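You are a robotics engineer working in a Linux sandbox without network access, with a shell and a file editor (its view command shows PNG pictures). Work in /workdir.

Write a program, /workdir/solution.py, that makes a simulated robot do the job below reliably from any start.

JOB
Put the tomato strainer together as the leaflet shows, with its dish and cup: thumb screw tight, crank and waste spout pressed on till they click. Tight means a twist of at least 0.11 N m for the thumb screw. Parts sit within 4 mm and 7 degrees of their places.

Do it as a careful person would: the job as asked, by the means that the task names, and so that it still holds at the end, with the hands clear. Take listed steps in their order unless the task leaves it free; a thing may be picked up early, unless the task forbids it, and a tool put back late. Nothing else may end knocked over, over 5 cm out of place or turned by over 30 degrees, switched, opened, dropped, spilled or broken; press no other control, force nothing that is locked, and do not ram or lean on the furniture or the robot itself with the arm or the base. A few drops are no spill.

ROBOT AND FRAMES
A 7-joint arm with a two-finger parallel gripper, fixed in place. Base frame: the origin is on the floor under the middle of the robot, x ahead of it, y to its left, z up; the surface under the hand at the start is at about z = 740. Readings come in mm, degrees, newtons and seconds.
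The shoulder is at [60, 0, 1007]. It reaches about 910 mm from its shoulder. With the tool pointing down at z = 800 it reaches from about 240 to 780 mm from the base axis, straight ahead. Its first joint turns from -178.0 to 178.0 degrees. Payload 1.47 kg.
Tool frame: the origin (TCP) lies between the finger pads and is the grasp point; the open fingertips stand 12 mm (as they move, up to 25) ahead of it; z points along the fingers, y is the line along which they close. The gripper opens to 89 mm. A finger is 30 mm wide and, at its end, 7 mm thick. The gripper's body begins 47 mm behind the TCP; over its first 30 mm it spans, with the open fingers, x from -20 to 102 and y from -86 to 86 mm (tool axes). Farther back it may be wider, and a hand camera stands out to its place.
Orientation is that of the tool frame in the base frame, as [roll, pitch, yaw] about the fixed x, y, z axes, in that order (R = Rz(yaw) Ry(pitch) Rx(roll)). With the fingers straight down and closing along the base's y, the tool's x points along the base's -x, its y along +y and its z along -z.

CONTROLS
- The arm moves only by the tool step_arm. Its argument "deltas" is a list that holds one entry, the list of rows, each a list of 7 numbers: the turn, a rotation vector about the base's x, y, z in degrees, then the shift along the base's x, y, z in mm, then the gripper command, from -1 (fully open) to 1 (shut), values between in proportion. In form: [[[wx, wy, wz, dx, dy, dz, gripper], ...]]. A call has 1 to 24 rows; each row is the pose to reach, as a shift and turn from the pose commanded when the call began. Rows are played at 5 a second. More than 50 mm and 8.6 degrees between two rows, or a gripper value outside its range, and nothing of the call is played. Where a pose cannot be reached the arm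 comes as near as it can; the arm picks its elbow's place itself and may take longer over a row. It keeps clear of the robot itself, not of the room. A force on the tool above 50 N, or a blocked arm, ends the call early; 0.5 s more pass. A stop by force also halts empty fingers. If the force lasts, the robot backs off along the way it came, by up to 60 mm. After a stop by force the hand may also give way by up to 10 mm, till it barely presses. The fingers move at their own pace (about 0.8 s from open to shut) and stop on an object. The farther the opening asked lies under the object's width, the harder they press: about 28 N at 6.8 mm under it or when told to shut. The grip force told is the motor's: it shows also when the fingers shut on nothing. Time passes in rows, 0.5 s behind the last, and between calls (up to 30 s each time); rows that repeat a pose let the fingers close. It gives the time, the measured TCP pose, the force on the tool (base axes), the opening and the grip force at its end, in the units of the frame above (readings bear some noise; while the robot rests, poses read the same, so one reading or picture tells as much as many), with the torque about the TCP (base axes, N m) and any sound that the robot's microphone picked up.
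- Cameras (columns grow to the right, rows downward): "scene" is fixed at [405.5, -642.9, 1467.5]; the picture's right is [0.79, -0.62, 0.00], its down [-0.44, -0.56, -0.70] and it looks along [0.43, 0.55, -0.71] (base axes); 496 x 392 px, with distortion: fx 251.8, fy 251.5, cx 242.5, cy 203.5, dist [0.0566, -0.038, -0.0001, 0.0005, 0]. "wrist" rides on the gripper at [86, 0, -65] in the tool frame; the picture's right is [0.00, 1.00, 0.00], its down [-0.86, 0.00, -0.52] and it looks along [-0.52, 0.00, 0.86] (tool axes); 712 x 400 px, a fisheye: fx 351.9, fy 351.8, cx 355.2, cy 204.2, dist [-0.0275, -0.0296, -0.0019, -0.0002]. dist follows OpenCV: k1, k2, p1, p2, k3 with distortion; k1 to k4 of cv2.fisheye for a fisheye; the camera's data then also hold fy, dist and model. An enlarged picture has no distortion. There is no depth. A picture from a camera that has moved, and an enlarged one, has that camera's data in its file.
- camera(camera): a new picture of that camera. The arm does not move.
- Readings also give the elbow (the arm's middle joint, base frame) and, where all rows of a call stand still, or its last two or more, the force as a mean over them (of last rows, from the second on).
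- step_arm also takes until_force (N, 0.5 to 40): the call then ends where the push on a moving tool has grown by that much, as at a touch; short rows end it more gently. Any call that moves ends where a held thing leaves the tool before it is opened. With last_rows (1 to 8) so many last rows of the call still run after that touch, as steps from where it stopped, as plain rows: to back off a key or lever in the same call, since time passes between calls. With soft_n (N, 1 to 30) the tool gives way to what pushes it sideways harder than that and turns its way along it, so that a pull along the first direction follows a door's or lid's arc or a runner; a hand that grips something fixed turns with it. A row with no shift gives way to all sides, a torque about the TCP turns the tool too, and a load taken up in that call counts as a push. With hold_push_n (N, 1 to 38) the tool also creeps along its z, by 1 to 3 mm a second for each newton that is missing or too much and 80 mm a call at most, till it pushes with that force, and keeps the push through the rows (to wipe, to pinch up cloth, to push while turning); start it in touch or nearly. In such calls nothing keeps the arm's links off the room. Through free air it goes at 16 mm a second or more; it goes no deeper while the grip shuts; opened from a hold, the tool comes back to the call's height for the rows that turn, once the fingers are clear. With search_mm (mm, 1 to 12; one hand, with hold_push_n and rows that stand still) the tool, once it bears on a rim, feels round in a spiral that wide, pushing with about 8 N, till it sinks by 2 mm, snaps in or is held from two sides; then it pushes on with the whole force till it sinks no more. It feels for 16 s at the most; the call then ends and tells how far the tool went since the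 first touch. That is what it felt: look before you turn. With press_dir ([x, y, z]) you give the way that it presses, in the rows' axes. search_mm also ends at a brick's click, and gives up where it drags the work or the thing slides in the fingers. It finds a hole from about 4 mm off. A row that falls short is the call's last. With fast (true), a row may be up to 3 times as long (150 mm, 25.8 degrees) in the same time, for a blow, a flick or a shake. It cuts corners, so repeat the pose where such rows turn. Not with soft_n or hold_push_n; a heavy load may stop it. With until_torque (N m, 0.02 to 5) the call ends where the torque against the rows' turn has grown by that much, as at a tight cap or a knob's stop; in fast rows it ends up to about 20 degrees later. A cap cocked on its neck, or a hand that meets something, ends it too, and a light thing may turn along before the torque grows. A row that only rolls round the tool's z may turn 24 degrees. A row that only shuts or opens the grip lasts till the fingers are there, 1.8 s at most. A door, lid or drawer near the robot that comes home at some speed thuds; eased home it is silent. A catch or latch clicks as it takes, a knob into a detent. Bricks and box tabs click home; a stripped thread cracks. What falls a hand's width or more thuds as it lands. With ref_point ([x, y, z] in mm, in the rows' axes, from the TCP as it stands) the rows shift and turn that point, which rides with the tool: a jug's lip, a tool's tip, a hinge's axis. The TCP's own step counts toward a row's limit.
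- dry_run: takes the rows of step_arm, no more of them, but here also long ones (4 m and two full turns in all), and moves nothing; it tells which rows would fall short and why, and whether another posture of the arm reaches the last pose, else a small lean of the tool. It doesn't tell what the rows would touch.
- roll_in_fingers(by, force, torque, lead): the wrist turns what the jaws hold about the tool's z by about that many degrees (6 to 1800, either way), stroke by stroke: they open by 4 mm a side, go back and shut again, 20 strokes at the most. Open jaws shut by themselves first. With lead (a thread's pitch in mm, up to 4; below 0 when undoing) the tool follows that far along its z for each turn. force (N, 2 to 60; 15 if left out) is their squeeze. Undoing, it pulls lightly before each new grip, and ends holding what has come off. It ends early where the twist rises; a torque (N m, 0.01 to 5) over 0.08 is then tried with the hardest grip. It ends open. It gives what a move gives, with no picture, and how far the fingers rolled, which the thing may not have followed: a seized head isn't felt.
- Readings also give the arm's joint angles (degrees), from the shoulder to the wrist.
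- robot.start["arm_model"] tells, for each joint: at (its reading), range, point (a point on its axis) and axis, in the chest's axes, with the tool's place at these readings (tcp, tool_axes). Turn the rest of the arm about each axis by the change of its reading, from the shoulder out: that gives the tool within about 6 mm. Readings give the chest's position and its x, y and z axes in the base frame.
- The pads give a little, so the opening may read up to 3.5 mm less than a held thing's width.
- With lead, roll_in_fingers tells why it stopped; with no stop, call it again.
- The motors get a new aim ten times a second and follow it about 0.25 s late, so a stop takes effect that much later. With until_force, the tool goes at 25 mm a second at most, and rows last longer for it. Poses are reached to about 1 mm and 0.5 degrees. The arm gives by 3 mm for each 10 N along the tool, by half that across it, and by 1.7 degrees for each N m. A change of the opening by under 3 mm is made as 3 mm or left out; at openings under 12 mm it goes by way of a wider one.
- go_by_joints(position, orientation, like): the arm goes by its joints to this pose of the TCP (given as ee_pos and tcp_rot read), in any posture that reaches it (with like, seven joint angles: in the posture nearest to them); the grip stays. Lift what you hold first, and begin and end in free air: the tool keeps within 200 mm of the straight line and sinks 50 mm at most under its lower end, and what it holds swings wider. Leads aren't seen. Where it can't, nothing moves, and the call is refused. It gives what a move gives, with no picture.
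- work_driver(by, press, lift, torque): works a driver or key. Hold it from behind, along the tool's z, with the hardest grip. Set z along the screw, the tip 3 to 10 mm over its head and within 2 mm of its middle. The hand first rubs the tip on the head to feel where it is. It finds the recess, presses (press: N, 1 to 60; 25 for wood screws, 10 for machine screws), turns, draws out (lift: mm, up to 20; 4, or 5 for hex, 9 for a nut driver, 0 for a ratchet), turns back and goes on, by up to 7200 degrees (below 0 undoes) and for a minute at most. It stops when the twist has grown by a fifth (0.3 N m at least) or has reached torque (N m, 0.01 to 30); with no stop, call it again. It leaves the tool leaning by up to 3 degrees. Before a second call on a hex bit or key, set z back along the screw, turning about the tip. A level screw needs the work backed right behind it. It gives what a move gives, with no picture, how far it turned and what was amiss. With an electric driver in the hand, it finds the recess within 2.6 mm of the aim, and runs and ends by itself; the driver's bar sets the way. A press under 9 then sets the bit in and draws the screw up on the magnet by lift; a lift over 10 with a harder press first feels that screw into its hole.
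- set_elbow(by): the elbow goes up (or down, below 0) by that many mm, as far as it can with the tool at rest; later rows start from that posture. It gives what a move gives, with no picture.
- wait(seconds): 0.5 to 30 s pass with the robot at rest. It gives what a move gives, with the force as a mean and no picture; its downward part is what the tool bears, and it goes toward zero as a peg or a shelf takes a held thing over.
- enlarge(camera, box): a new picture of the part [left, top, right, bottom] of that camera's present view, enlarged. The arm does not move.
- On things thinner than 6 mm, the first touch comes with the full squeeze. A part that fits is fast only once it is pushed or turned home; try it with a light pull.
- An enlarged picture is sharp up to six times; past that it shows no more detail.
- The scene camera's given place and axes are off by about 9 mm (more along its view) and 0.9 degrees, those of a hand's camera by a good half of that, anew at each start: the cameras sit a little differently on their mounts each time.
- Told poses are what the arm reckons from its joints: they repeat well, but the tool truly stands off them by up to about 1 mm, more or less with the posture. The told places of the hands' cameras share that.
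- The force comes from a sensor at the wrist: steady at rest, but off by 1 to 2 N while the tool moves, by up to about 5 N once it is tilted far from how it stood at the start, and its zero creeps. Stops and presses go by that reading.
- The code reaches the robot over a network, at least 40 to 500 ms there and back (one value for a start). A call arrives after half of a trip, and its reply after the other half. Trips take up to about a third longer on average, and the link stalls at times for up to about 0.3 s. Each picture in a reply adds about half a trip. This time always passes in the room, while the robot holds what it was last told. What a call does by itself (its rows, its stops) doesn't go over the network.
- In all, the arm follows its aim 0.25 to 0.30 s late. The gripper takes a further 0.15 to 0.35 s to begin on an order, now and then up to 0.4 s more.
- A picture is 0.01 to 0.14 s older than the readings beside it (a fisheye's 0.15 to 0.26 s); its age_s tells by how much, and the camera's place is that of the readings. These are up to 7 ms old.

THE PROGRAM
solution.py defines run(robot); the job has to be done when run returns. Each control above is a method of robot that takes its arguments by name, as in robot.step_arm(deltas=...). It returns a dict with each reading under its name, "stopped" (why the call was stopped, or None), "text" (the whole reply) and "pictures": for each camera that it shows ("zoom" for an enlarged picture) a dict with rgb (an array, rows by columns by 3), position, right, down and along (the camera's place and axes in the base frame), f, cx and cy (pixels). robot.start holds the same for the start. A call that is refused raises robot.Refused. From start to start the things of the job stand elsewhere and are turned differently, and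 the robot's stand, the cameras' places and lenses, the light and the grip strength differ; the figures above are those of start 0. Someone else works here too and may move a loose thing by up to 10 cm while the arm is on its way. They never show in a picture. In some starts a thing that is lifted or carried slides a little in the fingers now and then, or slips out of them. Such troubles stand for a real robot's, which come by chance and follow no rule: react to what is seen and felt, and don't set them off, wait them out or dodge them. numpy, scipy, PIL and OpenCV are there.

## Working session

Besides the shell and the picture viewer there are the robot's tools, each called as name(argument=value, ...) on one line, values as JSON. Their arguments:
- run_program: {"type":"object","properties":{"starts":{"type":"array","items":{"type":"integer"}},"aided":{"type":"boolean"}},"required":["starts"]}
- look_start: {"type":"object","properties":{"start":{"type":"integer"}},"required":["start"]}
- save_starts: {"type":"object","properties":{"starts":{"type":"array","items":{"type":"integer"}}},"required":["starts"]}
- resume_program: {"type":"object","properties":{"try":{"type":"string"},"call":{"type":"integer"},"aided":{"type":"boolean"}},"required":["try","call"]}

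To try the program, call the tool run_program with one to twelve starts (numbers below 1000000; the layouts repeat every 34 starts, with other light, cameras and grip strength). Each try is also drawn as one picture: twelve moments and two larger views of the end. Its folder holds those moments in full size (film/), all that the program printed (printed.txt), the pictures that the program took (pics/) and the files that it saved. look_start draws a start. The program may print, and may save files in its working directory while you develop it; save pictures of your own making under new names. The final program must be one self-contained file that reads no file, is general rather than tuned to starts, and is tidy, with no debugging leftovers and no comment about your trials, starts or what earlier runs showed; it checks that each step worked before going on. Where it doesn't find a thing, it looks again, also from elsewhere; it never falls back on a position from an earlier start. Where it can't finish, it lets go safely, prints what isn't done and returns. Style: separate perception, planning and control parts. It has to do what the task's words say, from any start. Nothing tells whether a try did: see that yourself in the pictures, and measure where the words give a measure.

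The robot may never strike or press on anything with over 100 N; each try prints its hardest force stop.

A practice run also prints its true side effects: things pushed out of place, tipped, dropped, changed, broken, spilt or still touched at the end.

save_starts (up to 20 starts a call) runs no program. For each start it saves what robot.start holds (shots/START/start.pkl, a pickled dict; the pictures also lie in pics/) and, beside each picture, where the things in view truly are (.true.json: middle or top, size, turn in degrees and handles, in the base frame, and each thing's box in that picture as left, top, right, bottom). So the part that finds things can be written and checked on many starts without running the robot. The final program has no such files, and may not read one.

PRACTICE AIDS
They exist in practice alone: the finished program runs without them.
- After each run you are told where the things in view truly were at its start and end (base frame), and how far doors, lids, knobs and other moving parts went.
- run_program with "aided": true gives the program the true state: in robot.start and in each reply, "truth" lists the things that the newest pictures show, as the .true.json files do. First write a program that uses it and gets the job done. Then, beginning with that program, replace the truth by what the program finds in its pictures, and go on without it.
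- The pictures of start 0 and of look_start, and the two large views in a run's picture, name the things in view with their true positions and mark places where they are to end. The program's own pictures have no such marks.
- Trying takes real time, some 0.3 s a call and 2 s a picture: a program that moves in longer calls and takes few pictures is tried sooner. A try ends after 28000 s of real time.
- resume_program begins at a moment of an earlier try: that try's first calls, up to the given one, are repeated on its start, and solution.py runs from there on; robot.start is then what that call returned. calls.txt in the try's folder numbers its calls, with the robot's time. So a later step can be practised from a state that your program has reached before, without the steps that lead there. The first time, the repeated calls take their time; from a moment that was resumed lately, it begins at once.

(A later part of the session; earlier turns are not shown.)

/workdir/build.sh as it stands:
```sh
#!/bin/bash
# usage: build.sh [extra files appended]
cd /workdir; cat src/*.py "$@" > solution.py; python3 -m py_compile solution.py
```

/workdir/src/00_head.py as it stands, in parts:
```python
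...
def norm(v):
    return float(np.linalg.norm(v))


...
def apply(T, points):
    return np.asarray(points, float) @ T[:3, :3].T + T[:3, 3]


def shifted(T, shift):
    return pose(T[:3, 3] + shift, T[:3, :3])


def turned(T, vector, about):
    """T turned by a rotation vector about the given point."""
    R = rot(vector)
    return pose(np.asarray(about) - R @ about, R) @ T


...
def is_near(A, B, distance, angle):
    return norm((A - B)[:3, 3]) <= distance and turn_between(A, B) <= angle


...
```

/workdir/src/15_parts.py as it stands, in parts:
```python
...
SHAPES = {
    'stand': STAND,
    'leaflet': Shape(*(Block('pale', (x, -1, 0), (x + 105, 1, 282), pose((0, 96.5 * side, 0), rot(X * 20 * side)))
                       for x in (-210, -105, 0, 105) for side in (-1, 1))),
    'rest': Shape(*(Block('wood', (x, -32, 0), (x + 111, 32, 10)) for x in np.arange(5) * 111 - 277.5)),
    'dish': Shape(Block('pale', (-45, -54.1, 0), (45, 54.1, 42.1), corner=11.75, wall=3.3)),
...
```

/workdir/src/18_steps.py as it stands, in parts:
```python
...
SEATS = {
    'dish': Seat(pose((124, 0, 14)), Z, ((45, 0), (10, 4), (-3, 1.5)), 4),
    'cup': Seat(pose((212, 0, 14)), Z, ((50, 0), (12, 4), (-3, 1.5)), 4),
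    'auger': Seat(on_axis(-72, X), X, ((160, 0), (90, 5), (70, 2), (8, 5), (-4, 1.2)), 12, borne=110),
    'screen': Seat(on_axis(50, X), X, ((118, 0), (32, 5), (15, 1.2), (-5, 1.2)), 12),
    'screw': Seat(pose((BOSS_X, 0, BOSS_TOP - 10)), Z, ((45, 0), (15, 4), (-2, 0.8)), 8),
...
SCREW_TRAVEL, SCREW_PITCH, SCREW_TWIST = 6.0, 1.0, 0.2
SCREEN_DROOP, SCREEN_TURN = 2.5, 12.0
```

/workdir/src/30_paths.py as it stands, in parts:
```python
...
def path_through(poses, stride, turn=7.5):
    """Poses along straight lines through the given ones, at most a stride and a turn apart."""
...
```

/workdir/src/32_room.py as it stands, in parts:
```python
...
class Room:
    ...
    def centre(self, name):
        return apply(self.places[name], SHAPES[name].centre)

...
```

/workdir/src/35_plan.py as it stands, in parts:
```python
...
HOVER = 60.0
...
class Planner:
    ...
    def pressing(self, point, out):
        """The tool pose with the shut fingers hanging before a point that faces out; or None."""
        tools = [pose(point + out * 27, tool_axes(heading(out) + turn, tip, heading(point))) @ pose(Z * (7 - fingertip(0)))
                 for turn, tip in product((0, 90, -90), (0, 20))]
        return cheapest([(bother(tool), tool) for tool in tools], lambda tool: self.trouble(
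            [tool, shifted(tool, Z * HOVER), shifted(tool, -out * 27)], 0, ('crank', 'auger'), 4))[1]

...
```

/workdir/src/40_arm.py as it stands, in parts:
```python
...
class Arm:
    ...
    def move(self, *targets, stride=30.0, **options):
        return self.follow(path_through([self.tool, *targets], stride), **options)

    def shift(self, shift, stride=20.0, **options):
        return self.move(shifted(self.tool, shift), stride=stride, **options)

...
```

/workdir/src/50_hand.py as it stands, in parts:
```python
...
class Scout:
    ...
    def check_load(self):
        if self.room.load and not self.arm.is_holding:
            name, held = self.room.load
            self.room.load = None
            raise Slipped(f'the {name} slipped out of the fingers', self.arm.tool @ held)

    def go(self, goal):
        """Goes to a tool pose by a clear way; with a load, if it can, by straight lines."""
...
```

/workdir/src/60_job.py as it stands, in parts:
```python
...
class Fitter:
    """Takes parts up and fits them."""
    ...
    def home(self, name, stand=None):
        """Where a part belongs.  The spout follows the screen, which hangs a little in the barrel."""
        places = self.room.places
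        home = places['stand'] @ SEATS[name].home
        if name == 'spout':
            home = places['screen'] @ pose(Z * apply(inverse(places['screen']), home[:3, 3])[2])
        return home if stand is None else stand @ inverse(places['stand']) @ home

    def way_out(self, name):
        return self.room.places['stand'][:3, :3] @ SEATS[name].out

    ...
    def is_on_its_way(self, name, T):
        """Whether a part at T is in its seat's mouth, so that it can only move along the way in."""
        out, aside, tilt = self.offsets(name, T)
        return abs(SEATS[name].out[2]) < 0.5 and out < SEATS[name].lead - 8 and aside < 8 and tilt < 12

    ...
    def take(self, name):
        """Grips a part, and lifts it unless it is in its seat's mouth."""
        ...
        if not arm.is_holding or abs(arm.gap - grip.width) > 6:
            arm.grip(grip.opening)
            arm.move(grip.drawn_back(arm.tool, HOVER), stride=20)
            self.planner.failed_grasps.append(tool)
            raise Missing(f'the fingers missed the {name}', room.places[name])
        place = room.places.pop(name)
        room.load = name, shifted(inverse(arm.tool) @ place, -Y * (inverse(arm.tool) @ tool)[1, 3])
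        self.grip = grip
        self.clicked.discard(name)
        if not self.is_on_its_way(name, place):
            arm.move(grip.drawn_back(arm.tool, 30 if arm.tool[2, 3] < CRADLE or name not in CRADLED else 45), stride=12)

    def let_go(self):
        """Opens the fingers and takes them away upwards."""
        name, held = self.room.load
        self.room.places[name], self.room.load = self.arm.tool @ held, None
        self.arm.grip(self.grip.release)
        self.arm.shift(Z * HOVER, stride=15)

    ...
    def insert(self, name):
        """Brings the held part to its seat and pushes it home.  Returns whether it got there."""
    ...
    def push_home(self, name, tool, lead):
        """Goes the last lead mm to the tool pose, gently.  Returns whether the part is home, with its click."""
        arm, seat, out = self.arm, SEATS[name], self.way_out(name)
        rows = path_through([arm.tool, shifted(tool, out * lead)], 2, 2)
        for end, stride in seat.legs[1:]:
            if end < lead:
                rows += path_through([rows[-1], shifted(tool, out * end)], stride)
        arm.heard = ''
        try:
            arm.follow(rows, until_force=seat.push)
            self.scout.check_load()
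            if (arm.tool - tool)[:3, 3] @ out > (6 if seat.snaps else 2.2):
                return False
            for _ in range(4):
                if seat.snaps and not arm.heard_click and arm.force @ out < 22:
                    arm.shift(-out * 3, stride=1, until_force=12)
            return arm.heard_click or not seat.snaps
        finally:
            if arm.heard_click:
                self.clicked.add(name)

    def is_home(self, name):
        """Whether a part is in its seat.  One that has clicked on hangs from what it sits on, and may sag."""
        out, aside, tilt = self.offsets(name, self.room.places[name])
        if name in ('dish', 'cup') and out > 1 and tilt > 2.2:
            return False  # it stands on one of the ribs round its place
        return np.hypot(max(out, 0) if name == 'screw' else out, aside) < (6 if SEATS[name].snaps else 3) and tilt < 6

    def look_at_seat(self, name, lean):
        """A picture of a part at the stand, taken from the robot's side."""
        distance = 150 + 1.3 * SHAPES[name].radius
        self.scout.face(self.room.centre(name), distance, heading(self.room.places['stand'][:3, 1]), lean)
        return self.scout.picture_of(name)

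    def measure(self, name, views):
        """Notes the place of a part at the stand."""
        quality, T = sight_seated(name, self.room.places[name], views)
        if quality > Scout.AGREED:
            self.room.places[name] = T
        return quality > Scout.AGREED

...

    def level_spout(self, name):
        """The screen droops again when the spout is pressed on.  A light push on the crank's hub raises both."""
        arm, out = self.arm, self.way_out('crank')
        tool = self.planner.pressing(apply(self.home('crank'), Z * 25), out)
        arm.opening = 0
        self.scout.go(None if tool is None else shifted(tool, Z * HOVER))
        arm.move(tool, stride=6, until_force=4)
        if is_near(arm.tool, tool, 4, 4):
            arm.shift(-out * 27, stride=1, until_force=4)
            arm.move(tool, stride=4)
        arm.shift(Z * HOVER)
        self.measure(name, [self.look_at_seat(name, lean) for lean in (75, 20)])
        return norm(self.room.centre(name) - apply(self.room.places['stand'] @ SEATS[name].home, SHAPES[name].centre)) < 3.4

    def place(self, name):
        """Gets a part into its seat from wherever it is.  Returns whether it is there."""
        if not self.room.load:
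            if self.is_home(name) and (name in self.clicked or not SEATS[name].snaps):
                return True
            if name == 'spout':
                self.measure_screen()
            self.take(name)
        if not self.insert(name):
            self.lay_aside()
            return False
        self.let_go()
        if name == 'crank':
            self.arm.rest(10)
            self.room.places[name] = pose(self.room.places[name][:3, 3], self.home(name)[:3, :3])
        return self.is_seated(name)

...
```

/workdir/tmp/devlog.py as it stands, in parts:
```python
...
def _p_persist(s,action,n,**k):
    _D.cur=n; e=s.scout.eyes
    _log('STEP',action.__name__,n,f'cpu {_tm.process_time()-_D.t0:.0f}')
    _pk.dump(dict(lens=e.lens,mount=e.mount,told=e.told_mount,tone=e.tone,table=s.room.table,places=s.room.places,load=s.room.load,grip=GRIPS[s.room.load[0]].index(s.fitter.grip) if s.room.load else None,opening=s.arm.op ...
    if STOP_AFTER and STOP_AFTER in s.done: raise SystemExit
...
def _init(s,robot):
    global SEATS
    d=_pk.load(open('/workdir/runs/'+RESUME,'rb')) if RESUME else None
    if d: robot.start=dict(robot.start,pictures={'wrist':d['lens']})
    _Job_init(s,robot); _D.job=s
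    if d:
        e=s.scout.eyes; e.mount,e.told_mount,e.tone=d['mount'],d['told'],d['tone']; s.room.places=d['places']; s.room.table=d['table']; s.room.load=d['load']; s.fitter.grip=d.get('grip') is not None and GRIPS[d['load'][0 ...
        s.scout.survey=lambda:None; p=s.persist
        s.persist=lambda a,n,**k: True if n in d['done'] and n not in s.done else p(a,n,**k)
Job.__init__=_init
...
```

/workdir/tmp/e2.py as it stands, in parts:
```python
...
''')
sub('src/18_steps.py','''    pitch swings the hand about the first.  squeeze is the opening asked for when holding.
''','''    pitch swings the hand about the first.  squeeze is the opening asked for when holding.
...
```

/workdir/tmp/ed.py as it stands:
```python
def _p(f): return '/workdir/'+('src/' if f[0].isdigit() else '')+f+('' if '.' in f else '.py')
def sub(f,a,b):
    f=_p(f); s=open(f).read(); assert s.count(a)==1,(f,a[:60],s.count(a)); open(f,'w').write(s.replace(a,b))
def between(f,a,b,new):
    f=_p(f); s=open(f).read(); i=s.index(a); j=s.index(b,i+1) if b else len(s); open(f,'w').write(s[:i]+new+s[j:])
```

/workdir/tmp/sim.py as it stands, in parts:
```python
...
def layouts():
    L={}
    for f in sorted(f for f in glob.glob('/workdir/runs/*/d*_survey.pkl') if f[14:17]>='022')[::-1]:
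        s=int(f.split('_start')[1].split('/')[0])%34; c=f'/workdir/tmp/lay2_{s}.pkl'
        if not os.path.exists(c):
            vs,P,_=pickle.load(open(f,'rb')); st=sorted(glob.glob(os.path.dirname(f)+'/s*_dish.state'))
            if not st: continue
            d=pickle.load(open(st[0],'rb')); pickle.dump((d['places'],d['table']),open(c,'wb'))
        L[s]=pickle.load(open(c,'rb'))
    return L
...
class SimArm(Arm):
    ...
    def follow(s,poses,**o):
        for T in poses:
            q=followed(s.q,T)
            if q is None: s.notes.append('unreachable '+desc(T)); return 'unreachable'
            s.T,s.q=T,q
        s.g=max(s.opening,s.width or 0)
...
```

```bash
cd /workdir && for r in 041_start35 040_start48 037_start19 041_start51 041_start36; do echo $r; grep -E "seated (screen|spout|screw|crank)|levelled|TRUTH moved" runs/$r/log.txt | cut -c1-170; done; ls runs/041_start39/*.state
```

```text
041_start35
[136 294s]    seated screen q=0.79 offsets [1.1 0.3 2.3] in stand [ 51.1  -0.5 105.3] err [-0.6  0.2  0.3] (true [670.0, 64.0, 843.0] 72.0/92)
[161 346s]    seated screw q=0.91 offsets [-0.8  0.7  0.6] in stand [ 62.5  -0.6 134. ] err [-1.3  0.6 -0.9] (true [670.0, 107.0, 894.0] -90.0/0)
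[179 534s]    seated screw q=0.86 offsets [-5.1  0.7  0.2] in stand [ 62.8  -0.6 129.7] err [-1.3  0.6  0.7] (true [670.0, 107.0, 888.0] -86.0/0)
[243 674s]    seated crank q=0.95 offsets [0.6 0.8 0.4] in stand [-53.6   0.3 104. ] err [-0.8 -0.2 -0. ] (true [673.0, 260.0, 810.0] 178.0/90)
[254 700s]    seated crank q=0.84 offsets [-0.   0.9  0.8] in stand [-53.    0.1 103.7] err [-0.8 -0.5 -0.1] (true [670.0, 260.0, 810.0] 170.0/90)
[260 712s]    seated screen q=0.78 offsets [1.1 0.3 1.2] in stand [ 51.1  -0.4 105.3] err [-1.2  1.2  0.6] (true [671.0, 63.0, 844.0] 159.0/91)
[283 757s]    seated spout q=0.99 offsets [-0.   1.9  0.7] in stand [148.9   0.9 102.3] err [-0.4  0.3  0.8] (true [671.0, -4.0, 841.0] 101.0/92)
[298 791s]    seated spout q=1.00 offsets [0.3 1.8 0.7] in stand [149.3   0.5 102.2] err [-0.   1.  -1.9] (true [670.0, -5.0, 844.0] 148.0/90)
[298 791s]   levelled True [ 0.2  0.6 -2.8]
040_start48
[243 535s]    seated screen q=0.79 offsets [1.2 0.3 2.4] in stand [ 51.2   0.1 105.2] err [ 0.1 -0.2 -0. ] (true [570.0, -36.0, 843.0] 0.0/92)
[308 662s]    seated screw q=0.87 offsets [0.1 0.3 0.6] in stand [ 62.6  -0.2 134.9] err [-0.1  0.1 -0. ] (true [570.0, 7.0, 894.0] -115.0/0)
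[326 851s]    seated screw q=0.82 offsets [-6.1  0.5  1.3] in stand [ 63.8   0.1 128.7] err [ 0.  -0.5 -0.1] (true [570.0, 7.0, 888.0] -111.0/0)
[427 1058s]    seated crank q=0.99 offsets [-0.5  1.5  0.5] in stand [-52.5   0.7 103.6] err [ 0.  -0.5  0.2] (true [565.0, 159.0, 810.0] 0.0/90)
[438 1082s]    seated crank q=0.90 offsets [-0.4  2.   1. ] in stand [-52.6   1.  103.3] err [ 0.1  0.4 -0.7] (true [570.0, 158.0, 810.0] 6.0/90)
[450 1099s]    seated screen q=0.80 offsets [2.  0.2 0.7] in stand [ 52.   -0.2 105. ] err [-0.5 -0.   0.5] (true [570.0, -37.0, 844.0] 0.0/90)
[473 1142s]    seated spout q=1.00 offsets [0.3 3.1 1.6] in stand [149.3   0.6 101.5] err [-0.2 -0.3 -0.2] (true [571.0, -104.0, 841.0] 137.0/92)
[488 1172s]    seated spout q=1.00 offsets [1.  1.3 0.7] in stand [150.   -0.3 102.8] err [-0.2 -0.1  0.5] (true [570.0, -105.0, 842.0] 145.0/91)
[488 1172s]   levelled True [ 1.  -0.2 -2.4]
[563 1333s]    TRUTH moved plunger [767.0, 178.0, 788.0] -> [550.0, 400.0, 758.0] -58.0 92
[575 1355s]    TRUTH moved plunger [550.0, 400.0, 758.0] -> [550.0, 400.0, 787.0] -58.0 92
[581 1379s]    TRUTH moved plunger [550.0, 400.0, 787.0] -> [570.0, 70.0, 1056.0] 132.0 0
[594 1408s]    TRUTH moved plunger [569.0, 70.0, 1056.0] -> [570.0, 71.0, 941.0] 132.0 0
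037_start19
[142 321s]    seated screen q=0.78 offsets [0.9 0.4 2.1] in stand [ 50.9  -0.3 104.9] err [ 0.4 -0.7 -0.3] (true [570.0, 114.0, 843.0] 82.0/92)
[169 387s]    seated screw q=0.94 offsets [-1.   0.3  0.2] in stand [ 63.2   0.3 133.8] err [ 0.5 -1.1 -1.5] (true [570.0, 157.0, 894.0] -53.0/0)
[187 580s]    seated screw q=0.85 offsets [-6.7  0.9  0.1] in stand [ 62.9  -0.9 128.1] err [-0.6 -0.8 -1.2] (true [570.0, 157.0, 888.0] -51.0/0)
[234 690s]    seated crank q=0.97 offsets [0.9 1.5 0.9] in stand [-53.9   0.8 103.8] err [-0.2 -1.1 -0.7] (true [572.0, 310.0, 810.0] 130.0/90)
[243 707s]    seated screen q=0.70 offsets [1.7 0.4 0.7] in stand [ 51.7   0.1 105.3] err [ 0.3 -1.6  0.4] (true [570.0, 114.0, 844.0] 152.0/91)
[266 756s]    seated spout q=0.99 offsets [0.1 2.3 1. ] in stand [149.1  -0.6 102.2] err [-0.6 -1.   0.2] (true [570.0, 46.0, 841.0] 164.0/92)
[281 791s]    seated spout q=1.00 offsets [0.8 1.1 0.1] in stand [149.8   0.  103. ] err [ 0.1 -0.7 -0.5] (true [570.0, 45.0, 843.0] 175.0/91)
[281 791s]   levelled True [ 0.8 -0.  -2.1]
041_start51
[127 219s]    seated screen q=0.78 offsets [0.7 0.3 2.2] in stand [ 50.7   0.  105.2] err [-0.2 -0.3  0.5] (true [671.0, 114.0, 843.0] 66.0/92)
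[206 383s]    seated screw q=0.86 offsets [-0.2  0.6  0. ] in stand [ 63.5  -0.1 134.6] err [ 0.2 -1.2 -0.1] (true [670.0, 157.0, 894.0] -65.0/0)
[225 566s]    seated screw q=0.88 offsets [-7.1  0.7  0.8] in stand [ 62.2   0.4 127.7] err [ 0.6 -0.1 -1.1] (true [670.0, 157.0, 888.0] -65.0/0)
[275 657s]    seated crank q=0.90 offsets [0.7 1.3 0.9] in stand [-53.7   0.4 103.7] err [-0.4 -0.  -0.1] (true [673.0, 309.0, 810.0] 173.0/90)
[286 678s]    seated crank q=0.79 offsets [0.2 1.1 0.8] in stand [-53.2   0.4 103.5] err [ 0.2 -1.   0.2] (true [670.0, 310.0, 810.0] 1.0/90)
[292 688s]    seated screen q=0.83 offsets [1.1 0.4 1. ] in stand [ 51.1   0.3 104.8] err [ 0.2 -0.7  0.2] (true [670.0, 114.0, 844.0] 34.0/91)
[315 726s]    seated spout q=0.99 offsets [0.1 1.6 0.8] in stand [149.   -1.1 102. ] err [-0.2 -0.7  0.7] (true [669.0, 46.0, 841.0] 97.0/92)
[330 754s]    seated spout q=1.00 offsets [0.6 0.6 0.7] in stand [149.6   0.1 103.3] err [ 0.3 -0.2 -0.6] (true [670.0, 45.0, 844.0] 56.0/91)
[330 754s]   levelled True [ 0.6  0.2 -1.7]
041_start36
[127 223s]    seated screen q=0.71 offsets [0.6 0.3 2.1] in stand [ 50.6  -0.  105. ] err [-0.6  0.3  0.5] (true [620.0, 114.0, 843.0] 76.0/92)
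[152 266s]    seated screw q=0.94 offsets [-0.5  0.5  0.3] in stand [ 63.4   0.2 134.3] err [-0.3 -0.6 -0.2] (true [620.0, 157.0, 894.0] -60.0/0)
[171 447s]    seated screw q=0.83 offsets [-7.3  0.5  0.6] in stand [ 63.3   0.5 127.5] err [ 0.  -0.2 -0.9] (true [620.0, 157.0, 888.0] -58.0/0)
[219 532s]    seated crank q=0.98 offsets [0.8 1.4 0.5] in stand [-53.8   0.1 103.5] err [-0.6  0.6  0.4] (true [625.0, 309.0, 810.0] 179.0/90)
[230 554s]    seated crank q=0.93 offsets [0.1 1.1 0.2] in stand [-53.1   0.4 103.8] err [-0.5 -0.   0.4] (true [621.0, 309.0, 810.0] 177.0/90)
[236 562s]    seated screen q=0.72 offsets [1.3 0.9 0.9] in stand [ 51.3  -0.2 105.9] err [-0.4  0.6  1.7] (true [620.0, 113.0, 844.0] 152.0/91)
[259 599s]    seated spout q=1.00 offsets [-0.   2.2  0.8] in stand [149.    0.4 102.5] err [-1.  -0.   0.3] (true [621.0, 46.0, 842.0] 76.0/92)
[274 627s]    seated spout q=0.99 offsets [0.7 0.7 0.7] in stand [149.7   0.2 103.8] err [-0.4  0.2  0.2] (true [620.0, 45.0, 844.0] 14.0/90)
[274 627s]   levelled True [ 0.7  0.2 -1.1]
runs/041_start39/s0027_dish.state
runs/041_start39/s0050_cup.state
runs/041_start39/s0073_auger.state
runs/041_start39/s0098_screen.state
runs/041_start39/s0125_screw.state
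runs/041_start39/s0189_hopper.state
runs/041_start39/s0207_bushing.state
runs/041_start39/s0260_dish.state
runs/041_start39/s0262_cup.state
runs/041_start39/s0264_crank.state
runs/041_start39/s0289_crank.state
runs/041_start39/s0300_spout.state
runs/041_start39/s0328_spout.state
runs/041_start39/s0373_hopper.state
runs/041_start39/s0397_plunger.state
```

```bash
cd /workdir/tmp && cat > /tmp/e3.py <<'EOF'
import sys; sys.path.insert(0,'/workdir/tmp')
from ed import *
between('60_job',"    def level_spout(self, name):","    def place(self, name):",'''    def press_crank(self):
        arm, out = self.arm, self.way_out('crank')
        tool = self.planner.pressing(apply(self.home('crank'), Z * 25), out)
        arm.opening = 0
        self.scout.go(None if tool is None else shifted(tool, Z * HOVER))
        arm.move(tool, stride=6, until_force=4)
        if is_near(arm.tool, tool, 4, 4):
            arm.shift(-out * 27, stride=1, until_force=4)
            arm.move(tool, stride=4)
        arm.shift(Z * HOVER)

    def turn_spout(self):
        """Turns the spout a little, and the screen with it."""
        self.take('spout')
        self.arm.move(turned(self.arm.tool, self.way_out('spout') * SCREEN_TURN, self.home('spout')[:3, 3]),
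                      stride=0.7, until_force=12)
        self.let_go()

    def level_spout(self, name):
        """The screen droops again when the spout is pressed on.  A light push on the crank's hub raises both.

        They stay up if the screen catches on the thumb screw, which depends on how it is turned.
        """
        level = apply(self.room.places['stand'] @ SEATS[name].home, SHAPES[name].centre)
        for turns in range(5):
            if turns:
                self.turn_spout()
            self.press_crank()
            self.measure(name, [self.look_at_seat(name, lean) for lean in (75, 20)])
            if norm(self.room.centre(name) - level) < SPOUT_SAG:
                return True
        return False

''')
sub('18_steps',"SCREEN_DROOP, SCREEN_TURN = 2.5, 12.0","SCREEN_DROOP, SCREEN_TURN, SPOUT_SAG = 2.5, 12.0, 3.0")
EOF
python3 /tmp/e3.py; cd /workdir; cat > tmp/cfg.py <<'EOF'
RESUME='041_start39/s0328_spout.state'; SPOUT_SAG=0
def _ls(s,name,f=Fitter.level_spout):
    f(s,name); raise SystemExit
Fitter.level_spout=_ls
EOF
./build.sh tmp/cfg.py tmp/devlog.py
```

```text
(no output)
```

resume_program(try="041_start39", call=328, aided=true)

```text
start 39: the program ran to its end; ended at 1639 s after 366 calls; force stops 0; side effects: none; picture: runs/042_start39/film.png
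truly, at the start (base frame, mm): pulp dish middle [709.0, -252.0, 761.0], turned -30.0 degrees; skins cup middle [624.0, -59.0, 766.0], turned 152.0 degrees; strainer auger middle [477.0, 160.0, 787.0], turned -91.0 degrees; strainer screen middle [473.0, -54.0, 786.0], turned -91.0 degrees; shaft bushing middle [480.0, 318.0, 786.0], turned -91.0 degrees; strainer hopper middle [761.0, 419.0, 784.0], turned 100.0 degrees; strainer plunger middle [516.0, 456.0, 804.0], turned 168.0 degrees; thumb screw middle [628.0, 539.0, 752.0], turned 173.0 degrees; strainer crank middle [424.0, 422.0, 751.0], turned 161.0 degrees; waste spout middle [470.0, -179.0, 786.0], turned -118.0 degrees; drying rest middle [475.0, 64.0, 763.0], turned -91.0 degrees
truly, at the end (base frame, mm): pulp dish middle [621.0, 145.0, 775.0], turned -90.0 degrees; skins cup middle [620.0, 57.0, 780.0], turned -160.0 degrees; strainer auger middle [620.0, 228.0, 844.0], turned -1.0 degrees; strainer screen middle [619.0, 133.0, 838.0], turned -178.0 degrees; shaft bushing middle [620.0, 313.0, 844.0], turned 178.0 degrees; strainer hopper middle [624.0, 524.0, 784.0], turned 100.0 degrees; strainer plunger middle [516.0, 456.0, 804.0], turned 168.0 degrees; thumb screw middle [620.0, 207.0, 888.0], turned -79.0 degrees; strainer crank middle [627.0, 360.0, 812.0], turned -177.0 degrees; waste spout middle [619.0, 65.0, 834.0], turned -179.0 degrees; drying rest middle [475.0, 64.0, 763.0], turned -91.0 degrees
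Trouble with the spout: the spout slipped out of the fingers
Trouble with the spout: there is no way to grip the spout.
Trouble with the spout: the spout slipped out of the fingers
Trouble with the spout: the spout slipped out of the fingers
Trouble with the spout: the arm was stopped on its way: stop
Trouble with the spout: the spout slipped out of the fingers
Trouble with the spout: the spout slipped out of the fingers
Trouble with the spout: the spout slipped out of the fingers
Not done: spout, hopper, plunger.
```

```bash
cd /workdir && cut -c1-200 runs/042_start39/log.txt | grep -v "lying" | head -70; ls runs/042_start39/o03[3-9]*
```

```text
[328 0s] PRINT The dish is in its place.
[328 0s] PRINT The cup is in its place.
[328 0s] PRINT The auger is in its place.
[328 0s] PRINT The screen is in its place.
[328 0s] PRINT The screw is in its place.
[328 0s] PRINT The bushing is in its place.
[328 0s] PRINT The crank is in its place.
[328 0s] STEP fit spout cpu 0
[335 771s]    seated screen q=0.85 offsets [0.9 0.8 1.8] in stand [ 50.9   0.3 104.5] err [ 0.2 -0.3 -0.1] (true [620.0, 164.0, 843.0] 168.0/92)
[335 771s]   grasp spout cost 18 #0 [620.  93. 857.] lean 2>90 face -90
[339 778s]   grasp spout cost 19 #0 [620.  93. 857.] lean 2>90 face -90
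[342 785s]   took spout gap 35.7 27.7
[344 786s]    held spout q=0.98 gap 35.7 change [ 0.4  0.1 -0.2  0.   0.   0.2] err [-0.4 -0.1 -0.1] (true [620.0, 95.0, 841.0] 119.0/92)
[345 788s]    SHORT [620.  98. 857.] lean 2>90 face -90 got [620.  94. 857.] lean 2>93 face -90 [  4.  25.   6. 102.  -1.  52. 100.] clock: 788.3 ee_pos: [620.5, 93.7, 857.2] tcp_rot: [179.9, 2.0, -90
[349 794s]   push spout False short by -0.6 [620.  94. 857.] lean 2>90 face -90 F [ -2.4 -16.9   4.3] gap 36.0 j [  4.  25.   6. 102.  -1.  53. 100.]
[350 795s]    SHORT [621.  72. 858.] lean 2>93 face -91 got [620.  88. 856.] lean 2>90 face -90 [  3.  25.   6. 103.  -0.  52.  99.] clock: 795.3 ee_pos: [620.0, 88.0, 856.5] tcp_rot: [180.0, 2.1, -90
[352 798s]    step_arm None ['heard: pop'] F [  7.7   0.1 -29.4] gap 36.0
[352 798s]    SHORT [620.  70. 901.] lean 2>90 face -90 got [616.  69. 881.] lean 2>130 face -91 [  2.  23.   5. 102.  -0.  57.  98.] clock: 798.1 ee_pos: [616.1, 69.1, 881.3] tcp_rot: [178.9, 1.3, -9
[352 798s]    carry line [616.  71.] h107 > [620.  74.] h127
[353 800s]    step_arm stopped in row 1: the held thing left the tool; the commanded pose is now the measured one ['heard: snap'] F [ 0.6 -0.1  0.1] gap 0.0
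[353 800s] PRINT Trouble with the spout: the spout slipped out of the fingers.
[353 800s]  search spout [624.5 100.2 907. ] 0
[358 808s]    TRUTH moved screen [620.0, 163.0, 843.0] -> [621.0, 124.0, 835.0] 32.0 95
[358 808s]    TRUTH moved crank [621.0, 359.0, 810.0] -> [624.0, 359.0, 814.0] -167.0 88
[370 824s]    anyhow spout q=0.39 z [-0.98, -0.08, -0.16] err [-48.7 -14.5 -58.8] (true [622.0, 56.0, 829.0] 19.0/95)
[370 824s]    confirm spout [631.8  36.5 740. ] False
[387 877s]    anyhow spout q=0.51 z [0.92, 0.38, 0.05] err [ -3.2   6.1 -78.2] (true [622.0, 56.0, 829.0] 19.0/95)
[387 877s]    confirm spout [628.5  17.  740. ] False
[401 927s]    anyhow spout q=0.61 z [0.98, -0.02, -0.18] err [-19.8  60.1 -61.4] (true [622.0, 56.0, 829.0] 19.0/95)
[401 927s]    confirm spout [658.8 125.1 758. ] True
[409 968s]    seated screen q=0.39 offsets [6.2 1.6 3.7] in stand [ 56.2   1.4 106.4] err [ 0.7 34.5  8.1] (true [621.0, 124.0, 835.0] 32.0/95)
[409 968s]   grasp spout cost inf
[409 968s] PRINT Trouble with the spout: there is no way to grip the spout.
[409 968s]  search spout [577.6 116.6 772.2] 0
[425 993s]    anyhow spout q=0.89 z [0.02, -1.0, -0.09] err [0.7 0.3 0.4] (true [622.0, 56.0, 829.0] 19.0/95)
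[425 993s]    confirm spout [635.   31.4 740. ] True
[432 1016s]    seated screen q=0.41 offsets [-7.   2.8  3.6] in stand [ 43.   -0.3 108.5] err [-0.  47.7 10.4] (true [621.0, 124.0, 835.0] 32.0/95)
[432 1016s]   grasp spout cost 18 #0 [623.  53. 845.] lean 5>91 face -89
[436 1023s]   grasp spout cost 18 #0 [623.  53. 845.] lean 5>91 face -89
[440 1032s]    SHORT [622.  52. 890.] lean 5>89 face -89 got [621.  52. 884.] lean 5>92 face -89 [  8.  22.  -5. 102.   8.  56.  88.] clock: 1032.3 ee_pos: [621.1, 52.3, 884.2] tcp_rot: [179.9, 4.5, -
[440 1032s]   took spout gap 34.8 27.5
[442 1034s]    TRUTH moved screen [621.0, 124.0, 835.0] -> [620.0, 124.0, 856.0] -53.0 78
[442 1034s]    TRUTH moved crank [624.0, 359.0, 814.0] -> [626.0, 358.0, 808.0] 169.0 92
[442 1034s]    held spout q=0.98 gap 34.8 change [-5.6  0.1 -1.   0.  15.5  0.1] err [ 0.3 -0.2  0.3] (true [621.0, 57.0, 870.0] -35.0/78)
[442 1034s]    carry line [621.  57.] h108 > [620.  74.] h127
[443 1039s]    SHORT [620.  66. 899.] lean 18>90 face -90 got [619.  49. 890.] lean 17>90 face -91 [  2.  22.  -3. 102.  21.  58.  78.] clock: 1039.2 ee_pos: [618.7, 49.1, 889.8] tcp_rot: [179.7, 16.5
[443 1039s]    carry curve [619.  57.] h118 > [620.  74.] h127
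[444 1041s]    step_arm stopped in row 1: the held thing left the tool; the commanded pose is now the measured one [] F [ 0.6 -0.1  0.7] gap 0.0
[444 1041s] PRINT Trouble with the spout: the spout slipped out of the fingers.
[444 1041s]  search spout [622.4 116.4 902.4] 0
[449 1049s]    TRUTH moved screen [620.0, 124.0, 856.0] -> [620.0, 121.0, 834.0] 64.0 95
[449 1049s]    TRUTH moved crank [626.0, 358.0, 808.0] -> [628.0, 360.0, 815.0] -172.0 88
[461 1065s]    anyhow spout q=0.39 z [0.89, 0.04, -0.46] err [-24.6 -11.1 -33.7] (true [620.0, 53.0, 827.0] 30.0/95)
[461 1065s]    confirm spout [628.3  32.1 790. ] False
[479 1119s]    anyhow spout q=0.87 z [0.93, 0.0, -0.37] err [-76.2 -10.  -24.3] (true [620.0, 53.0, 827.0] 30.0/95)
[479 1119s]    confirm spout [625.5  15.7 740. ] False
[492 1166s]    anyhow spout q=0.80 z [-0.01, -1.0, -0.0] err [ 37.6  96.2 -63.3] (true [620.0, 53.0, 827.0] 30.0/95)
[492 1166s]    confirm spout [652.8  86.7 758. ] False
[506 1216s]    anyhow spout q=0.45 z [0.28, 0.88, 0.39] err [ -1.8  27.6 -49.7] (true [620.0, 53.0, 827.0] 30.0/95)
[506 1216s]    confirm spout [577.6 107.8 758. ] False
[526 1273s]    anyhow spout q=0.98 z [0.01, -1.0, -0.09] err [0.6 0.1 0.8] (true [620.0, 53.0, 827.0] 30.0/95)
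[526 1273s]    confirm spout [607.   -7.9 740. ] True
[533 1295s]    seated screen q=0.36 offsets [5.8 1.9 4.6] in stand [ 55.9   0.9 107.8] err [ 0.6 37.9  9.6] (true [620.0, 121.0, 834.0] 64.0/95)
[533 1295s]   grasp spout cost 19 #0 [621.  50. 843.] lean 5>90 face -90
[537 1302s]   grasp spout cost 19 #0 [620.  50. 843.] lean 5>90 face -90
[541 1311s]   took spout gap 34.8 27.5
[543 1312s]    TRUTH moved screen [620.0, 121.0, 834.0] -> [620.0, 120.0, 858.0] -58.0 77
[543 1312s]    TRUTH moved crank [628.0, 360.0, 815.0] -> [628.0, 358.0, 809.0] 172.0 92
[543 1312s]    held spout q=0.95 gap 34.8 change [-6.7  0.1 -1.9  0.1 18.  -0. ] err [-0.1  0.1  0.4] (true [620.0, 53.0, 873.0] -42.0/77)
[543 1312s]    carry line [620.  53.] h110 > [620.  74.] h127
runs/042_start39/o0335_seated_screen.jpg
runs/042_start39/o0339_lying_spout.jpg
runs/042_start39/o0344_held_spout.jpg
runs/042_start39/o0370_any0_spout.jpg
runs/042_start39/o0370_any1_spout.jpg
runs/042_start39/o0370_any2_spout.jpg
runs/042_start39/o0370_lying_spout.jpg
runs/042_start39/o0387_any0_spout.jpg
runs/042_start39/o0387_any1_spout.jpg
runs/042_start39/o0387_any2_spout.jpg
runs/042_start39/o0387_lying_spout.jpg
```

```bash
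cd /workdir/tmp && cat > /tmp/e4.py <<'EOF'
import sys; sys.path.insert(0,'/workdir/tmp')
from ed import *
sub('60_job',"""        self.clicked.discard(name)
        if not self.is_on_its_way(name, place):
""","""        if not self.is_on_its_way(name, place):
            self.clicked.discard(name)
""")
between('60_job',"        arm.heard = ''\n        try:","    def is_home(self, name):","""        self.push(name, rows, until_force=seat.push)
        if (arm.tool - tool)[:3, 3] @ out > (6 if seat.snaps else 2.2):
            return False
        for _ in range(4):
            if self.lacks_click(name) and arm.force @ out < 22:
                self.push(name, path_through([arm.tool, shifted(arm.tool, -out * 3)], 1), until_force=12)
        return not self.lacks_click(name)

    def push(self, name, rows, until_force):
        \"\"\"Moves the held part, and listens for its click.\"\"\"
        self.arm.heard = ''
        self.arm.follow(rows, until_force=until_force)
        if self.arm.heard_click:
            self.clicked.add(name)
        self.scout.check_load()

    def lacks_click(self, name):
        return SEATS[name].snaps and name not in self.clicked

""")
sub('60_job',"if self.is_home(name) and (name in self.clicked or not SEATS[name].snaps):","if self.is_home(name) and not self.lacks_click(name):")
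sub('tmp/devlog.py',"done=s.done,calls","done=s.done,clicked=s.fitter.clicked,calls")
sub('tmp/devlog.py',"        s.scout.survey=lambda:None; p=s.persist\n","        s.fitter.clicked=d.get('clicked',globals().get('CLICKED',set()))\n        s.scout.survey=lambda:None; p=s.persist\n")
EOF
python3 /tmp/e4.py; cd /workdir; echo "CLICKED={'crank','spout'}" >> tmp/cfg.py; ./build.sh tmp/cfg.py tmp/devlog.py
```

```text
(no output)
```

resume_program(try="041_start39", call=328, aided=true)

```text
start 39: the program ran to its end; ended at 986 s after 115 calls; force stops 0; side effects: none; picture: runs/043_start39/film.png
truly, at the start (base frame, mm): pulp dish middle [709.0, -252.0, 761.0], turned -30.0 degrees; skins cup middle [624.0, -59.0, 766.0], turned 152.0 degrees; strainer auger middle [477.0, 160.0, 787.0], turned -91.0 degrees; strainer screen middle [473.0, -54.0, 786.0], turned -91.0 degrees; shaft bushing middle [480.0, 318.0, 786.0], turned -91.0 degrees; strainer hopper middle [761.0, 419.0, 784.0], turned 100.0 degrees; strainer plunger middle [516.0, 456.0, 804.0], turned 168.0 degrees; thumb screw middle [628.0, 539.0, 752.0], turned 173.0 degrees; strainer crank middle [424.0, 422.0, 751.0], turned 161.0 degrees; waste spout middle [470.0, -179.0, 786.0], turned -118.0 degrees; drying rest middle [475.0, 64.0, 763.0], turned -91.0 degrees
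truly, at the end (base frame, mm): pulp dish middle [621.0, 145.0, 775.0], turned -90.0 degrees; skins cup middle [621.0, 58.0, 780.0], turned -161.0 degrees; strainer screen middle [620.0, 163.0, 844.0], turned 1.0 degrees; shaft bushing middle [620.0, 311.0, 844.0], turned 2.0 degrees; strainer hopper middle [624.0, 524.0, 784.0], turned 100.0 degrees; strainer plunger middle [516.0, 456.0, 804.0], turned 168.0 degrees; thumb screw middle [620.0, 207.0, 888.0], turned -79.0 degrees; strainer crank middle [621.0, 358.0, 810.0], turned 176.0 degrees; waste spout middle [621.0, 95.0, 843.0], turned 1.0 degrees; drying rest middle [475.0, 64.0, 763.0], turned -91.0 degrees; tomato strainer leaflet middle [922.0, -101.0, 873.0], turned -93.0 degrees
```

```bash
cd /workdir && cut -c1-200 runs/043_start39/log.txt | grep -v "grasp" | tail -n +8 | head -70
```

```text
[328 0s] STEP fit spout cpu 0
[328 0s] STEP level_spout spout cpu 0
[333 776s]    step_arm stopped in row 18: force  [] F [0.7 0.9 0.5] gap 0.0
[343 793s]    seated spout q=1.00 offsets [1.3 2.  1.1] in stand [150.3   0.5 101.7] err [-0.3 -0.7  0.1] (true [621.0, 95.0, 841.0] 134.0/92)
[347 799s]    lying spout q=1.00 moved [0.  0.4 0.1] 0deg err [-0.3 -0.3  0.3] (true [621.0, 95.0, 841.0] 134.0/92)
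[350 806s]   took spout gap 35.7 27.5
[358 826s]    step_arm stopped in row 18: force  [] F [0.5 1.1 0.6] gap 0.0
[368 840s]    seated spout q=1.00 offsets [1.1 1.6 0.9] in stand [150.1   0.2 104.1] err [ 0.4 -0.5  0.1] (true [620.0, 95.0, 844.0] 2.0/90)
[372 847s]    lying spout q=1.00 moved [ 0.1  0.6 -0.2] 0deg err [ 0.5  0.1 -0.1] (true [620.0, 95.0, 844.0] 2.0/90)
[375 854s]   took spout gap 35.1 27.3
[383 874s]    step_arm stopped in row 17: force  [] F [0.7 1.1 0.6] gap 0.0
[393 890s]    seated spout q=1.00 offsets [1.9 2.1 0.7] in stand [150.9   1.  101.4] err [ 0.5 -0.3 -0.2] (true [621.0, 94.0, 841.0] 4.0/92)
[397 896s]    lying spout q=1.00 moved [-0.   0.4 -0.2] 0deg err [ 0.5  0.2 -0.4] (true [621.0, 94.0, 841.0] 4.0/92)
[400 903s]   took spout gap 36.0 28.2
[408 922s]    step_arm stopped in row 17: force  [] F [0.2 0.5 0.6] gap 0.0
[418 937s]    seated spout q=1.00 offsets [1.5 0.9 0.4] in stand [150.5   1.5 102.5] err [-0.   0.1  0.1] (true [622.0, 94.0, 842.0] 2.0/91)
[422 943s]    lying spout q=1.00 moved [-0.1  0.3 -0.2] 0deg err [-0.1  0.4 -0. ] (true [622.0, 94.0, 842.0] 2.0/91)
[425 951s]   took spout gap 35.7 27.5
[433 971s]    step_arm stopped in row 18: force  [] F [0.4 1.4 0.9] gap 0.0
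[443 986s]    seated spout q=1.00 offsets [1.  1.3 0.6] in stand [150.    0.4 103.9] err [-0.4 -0.4  0.8] (true [621.0, 95.0, 843.0] 1.0/91)
[443 986s] stopped for dev
[443 986s] END cpu 7
```

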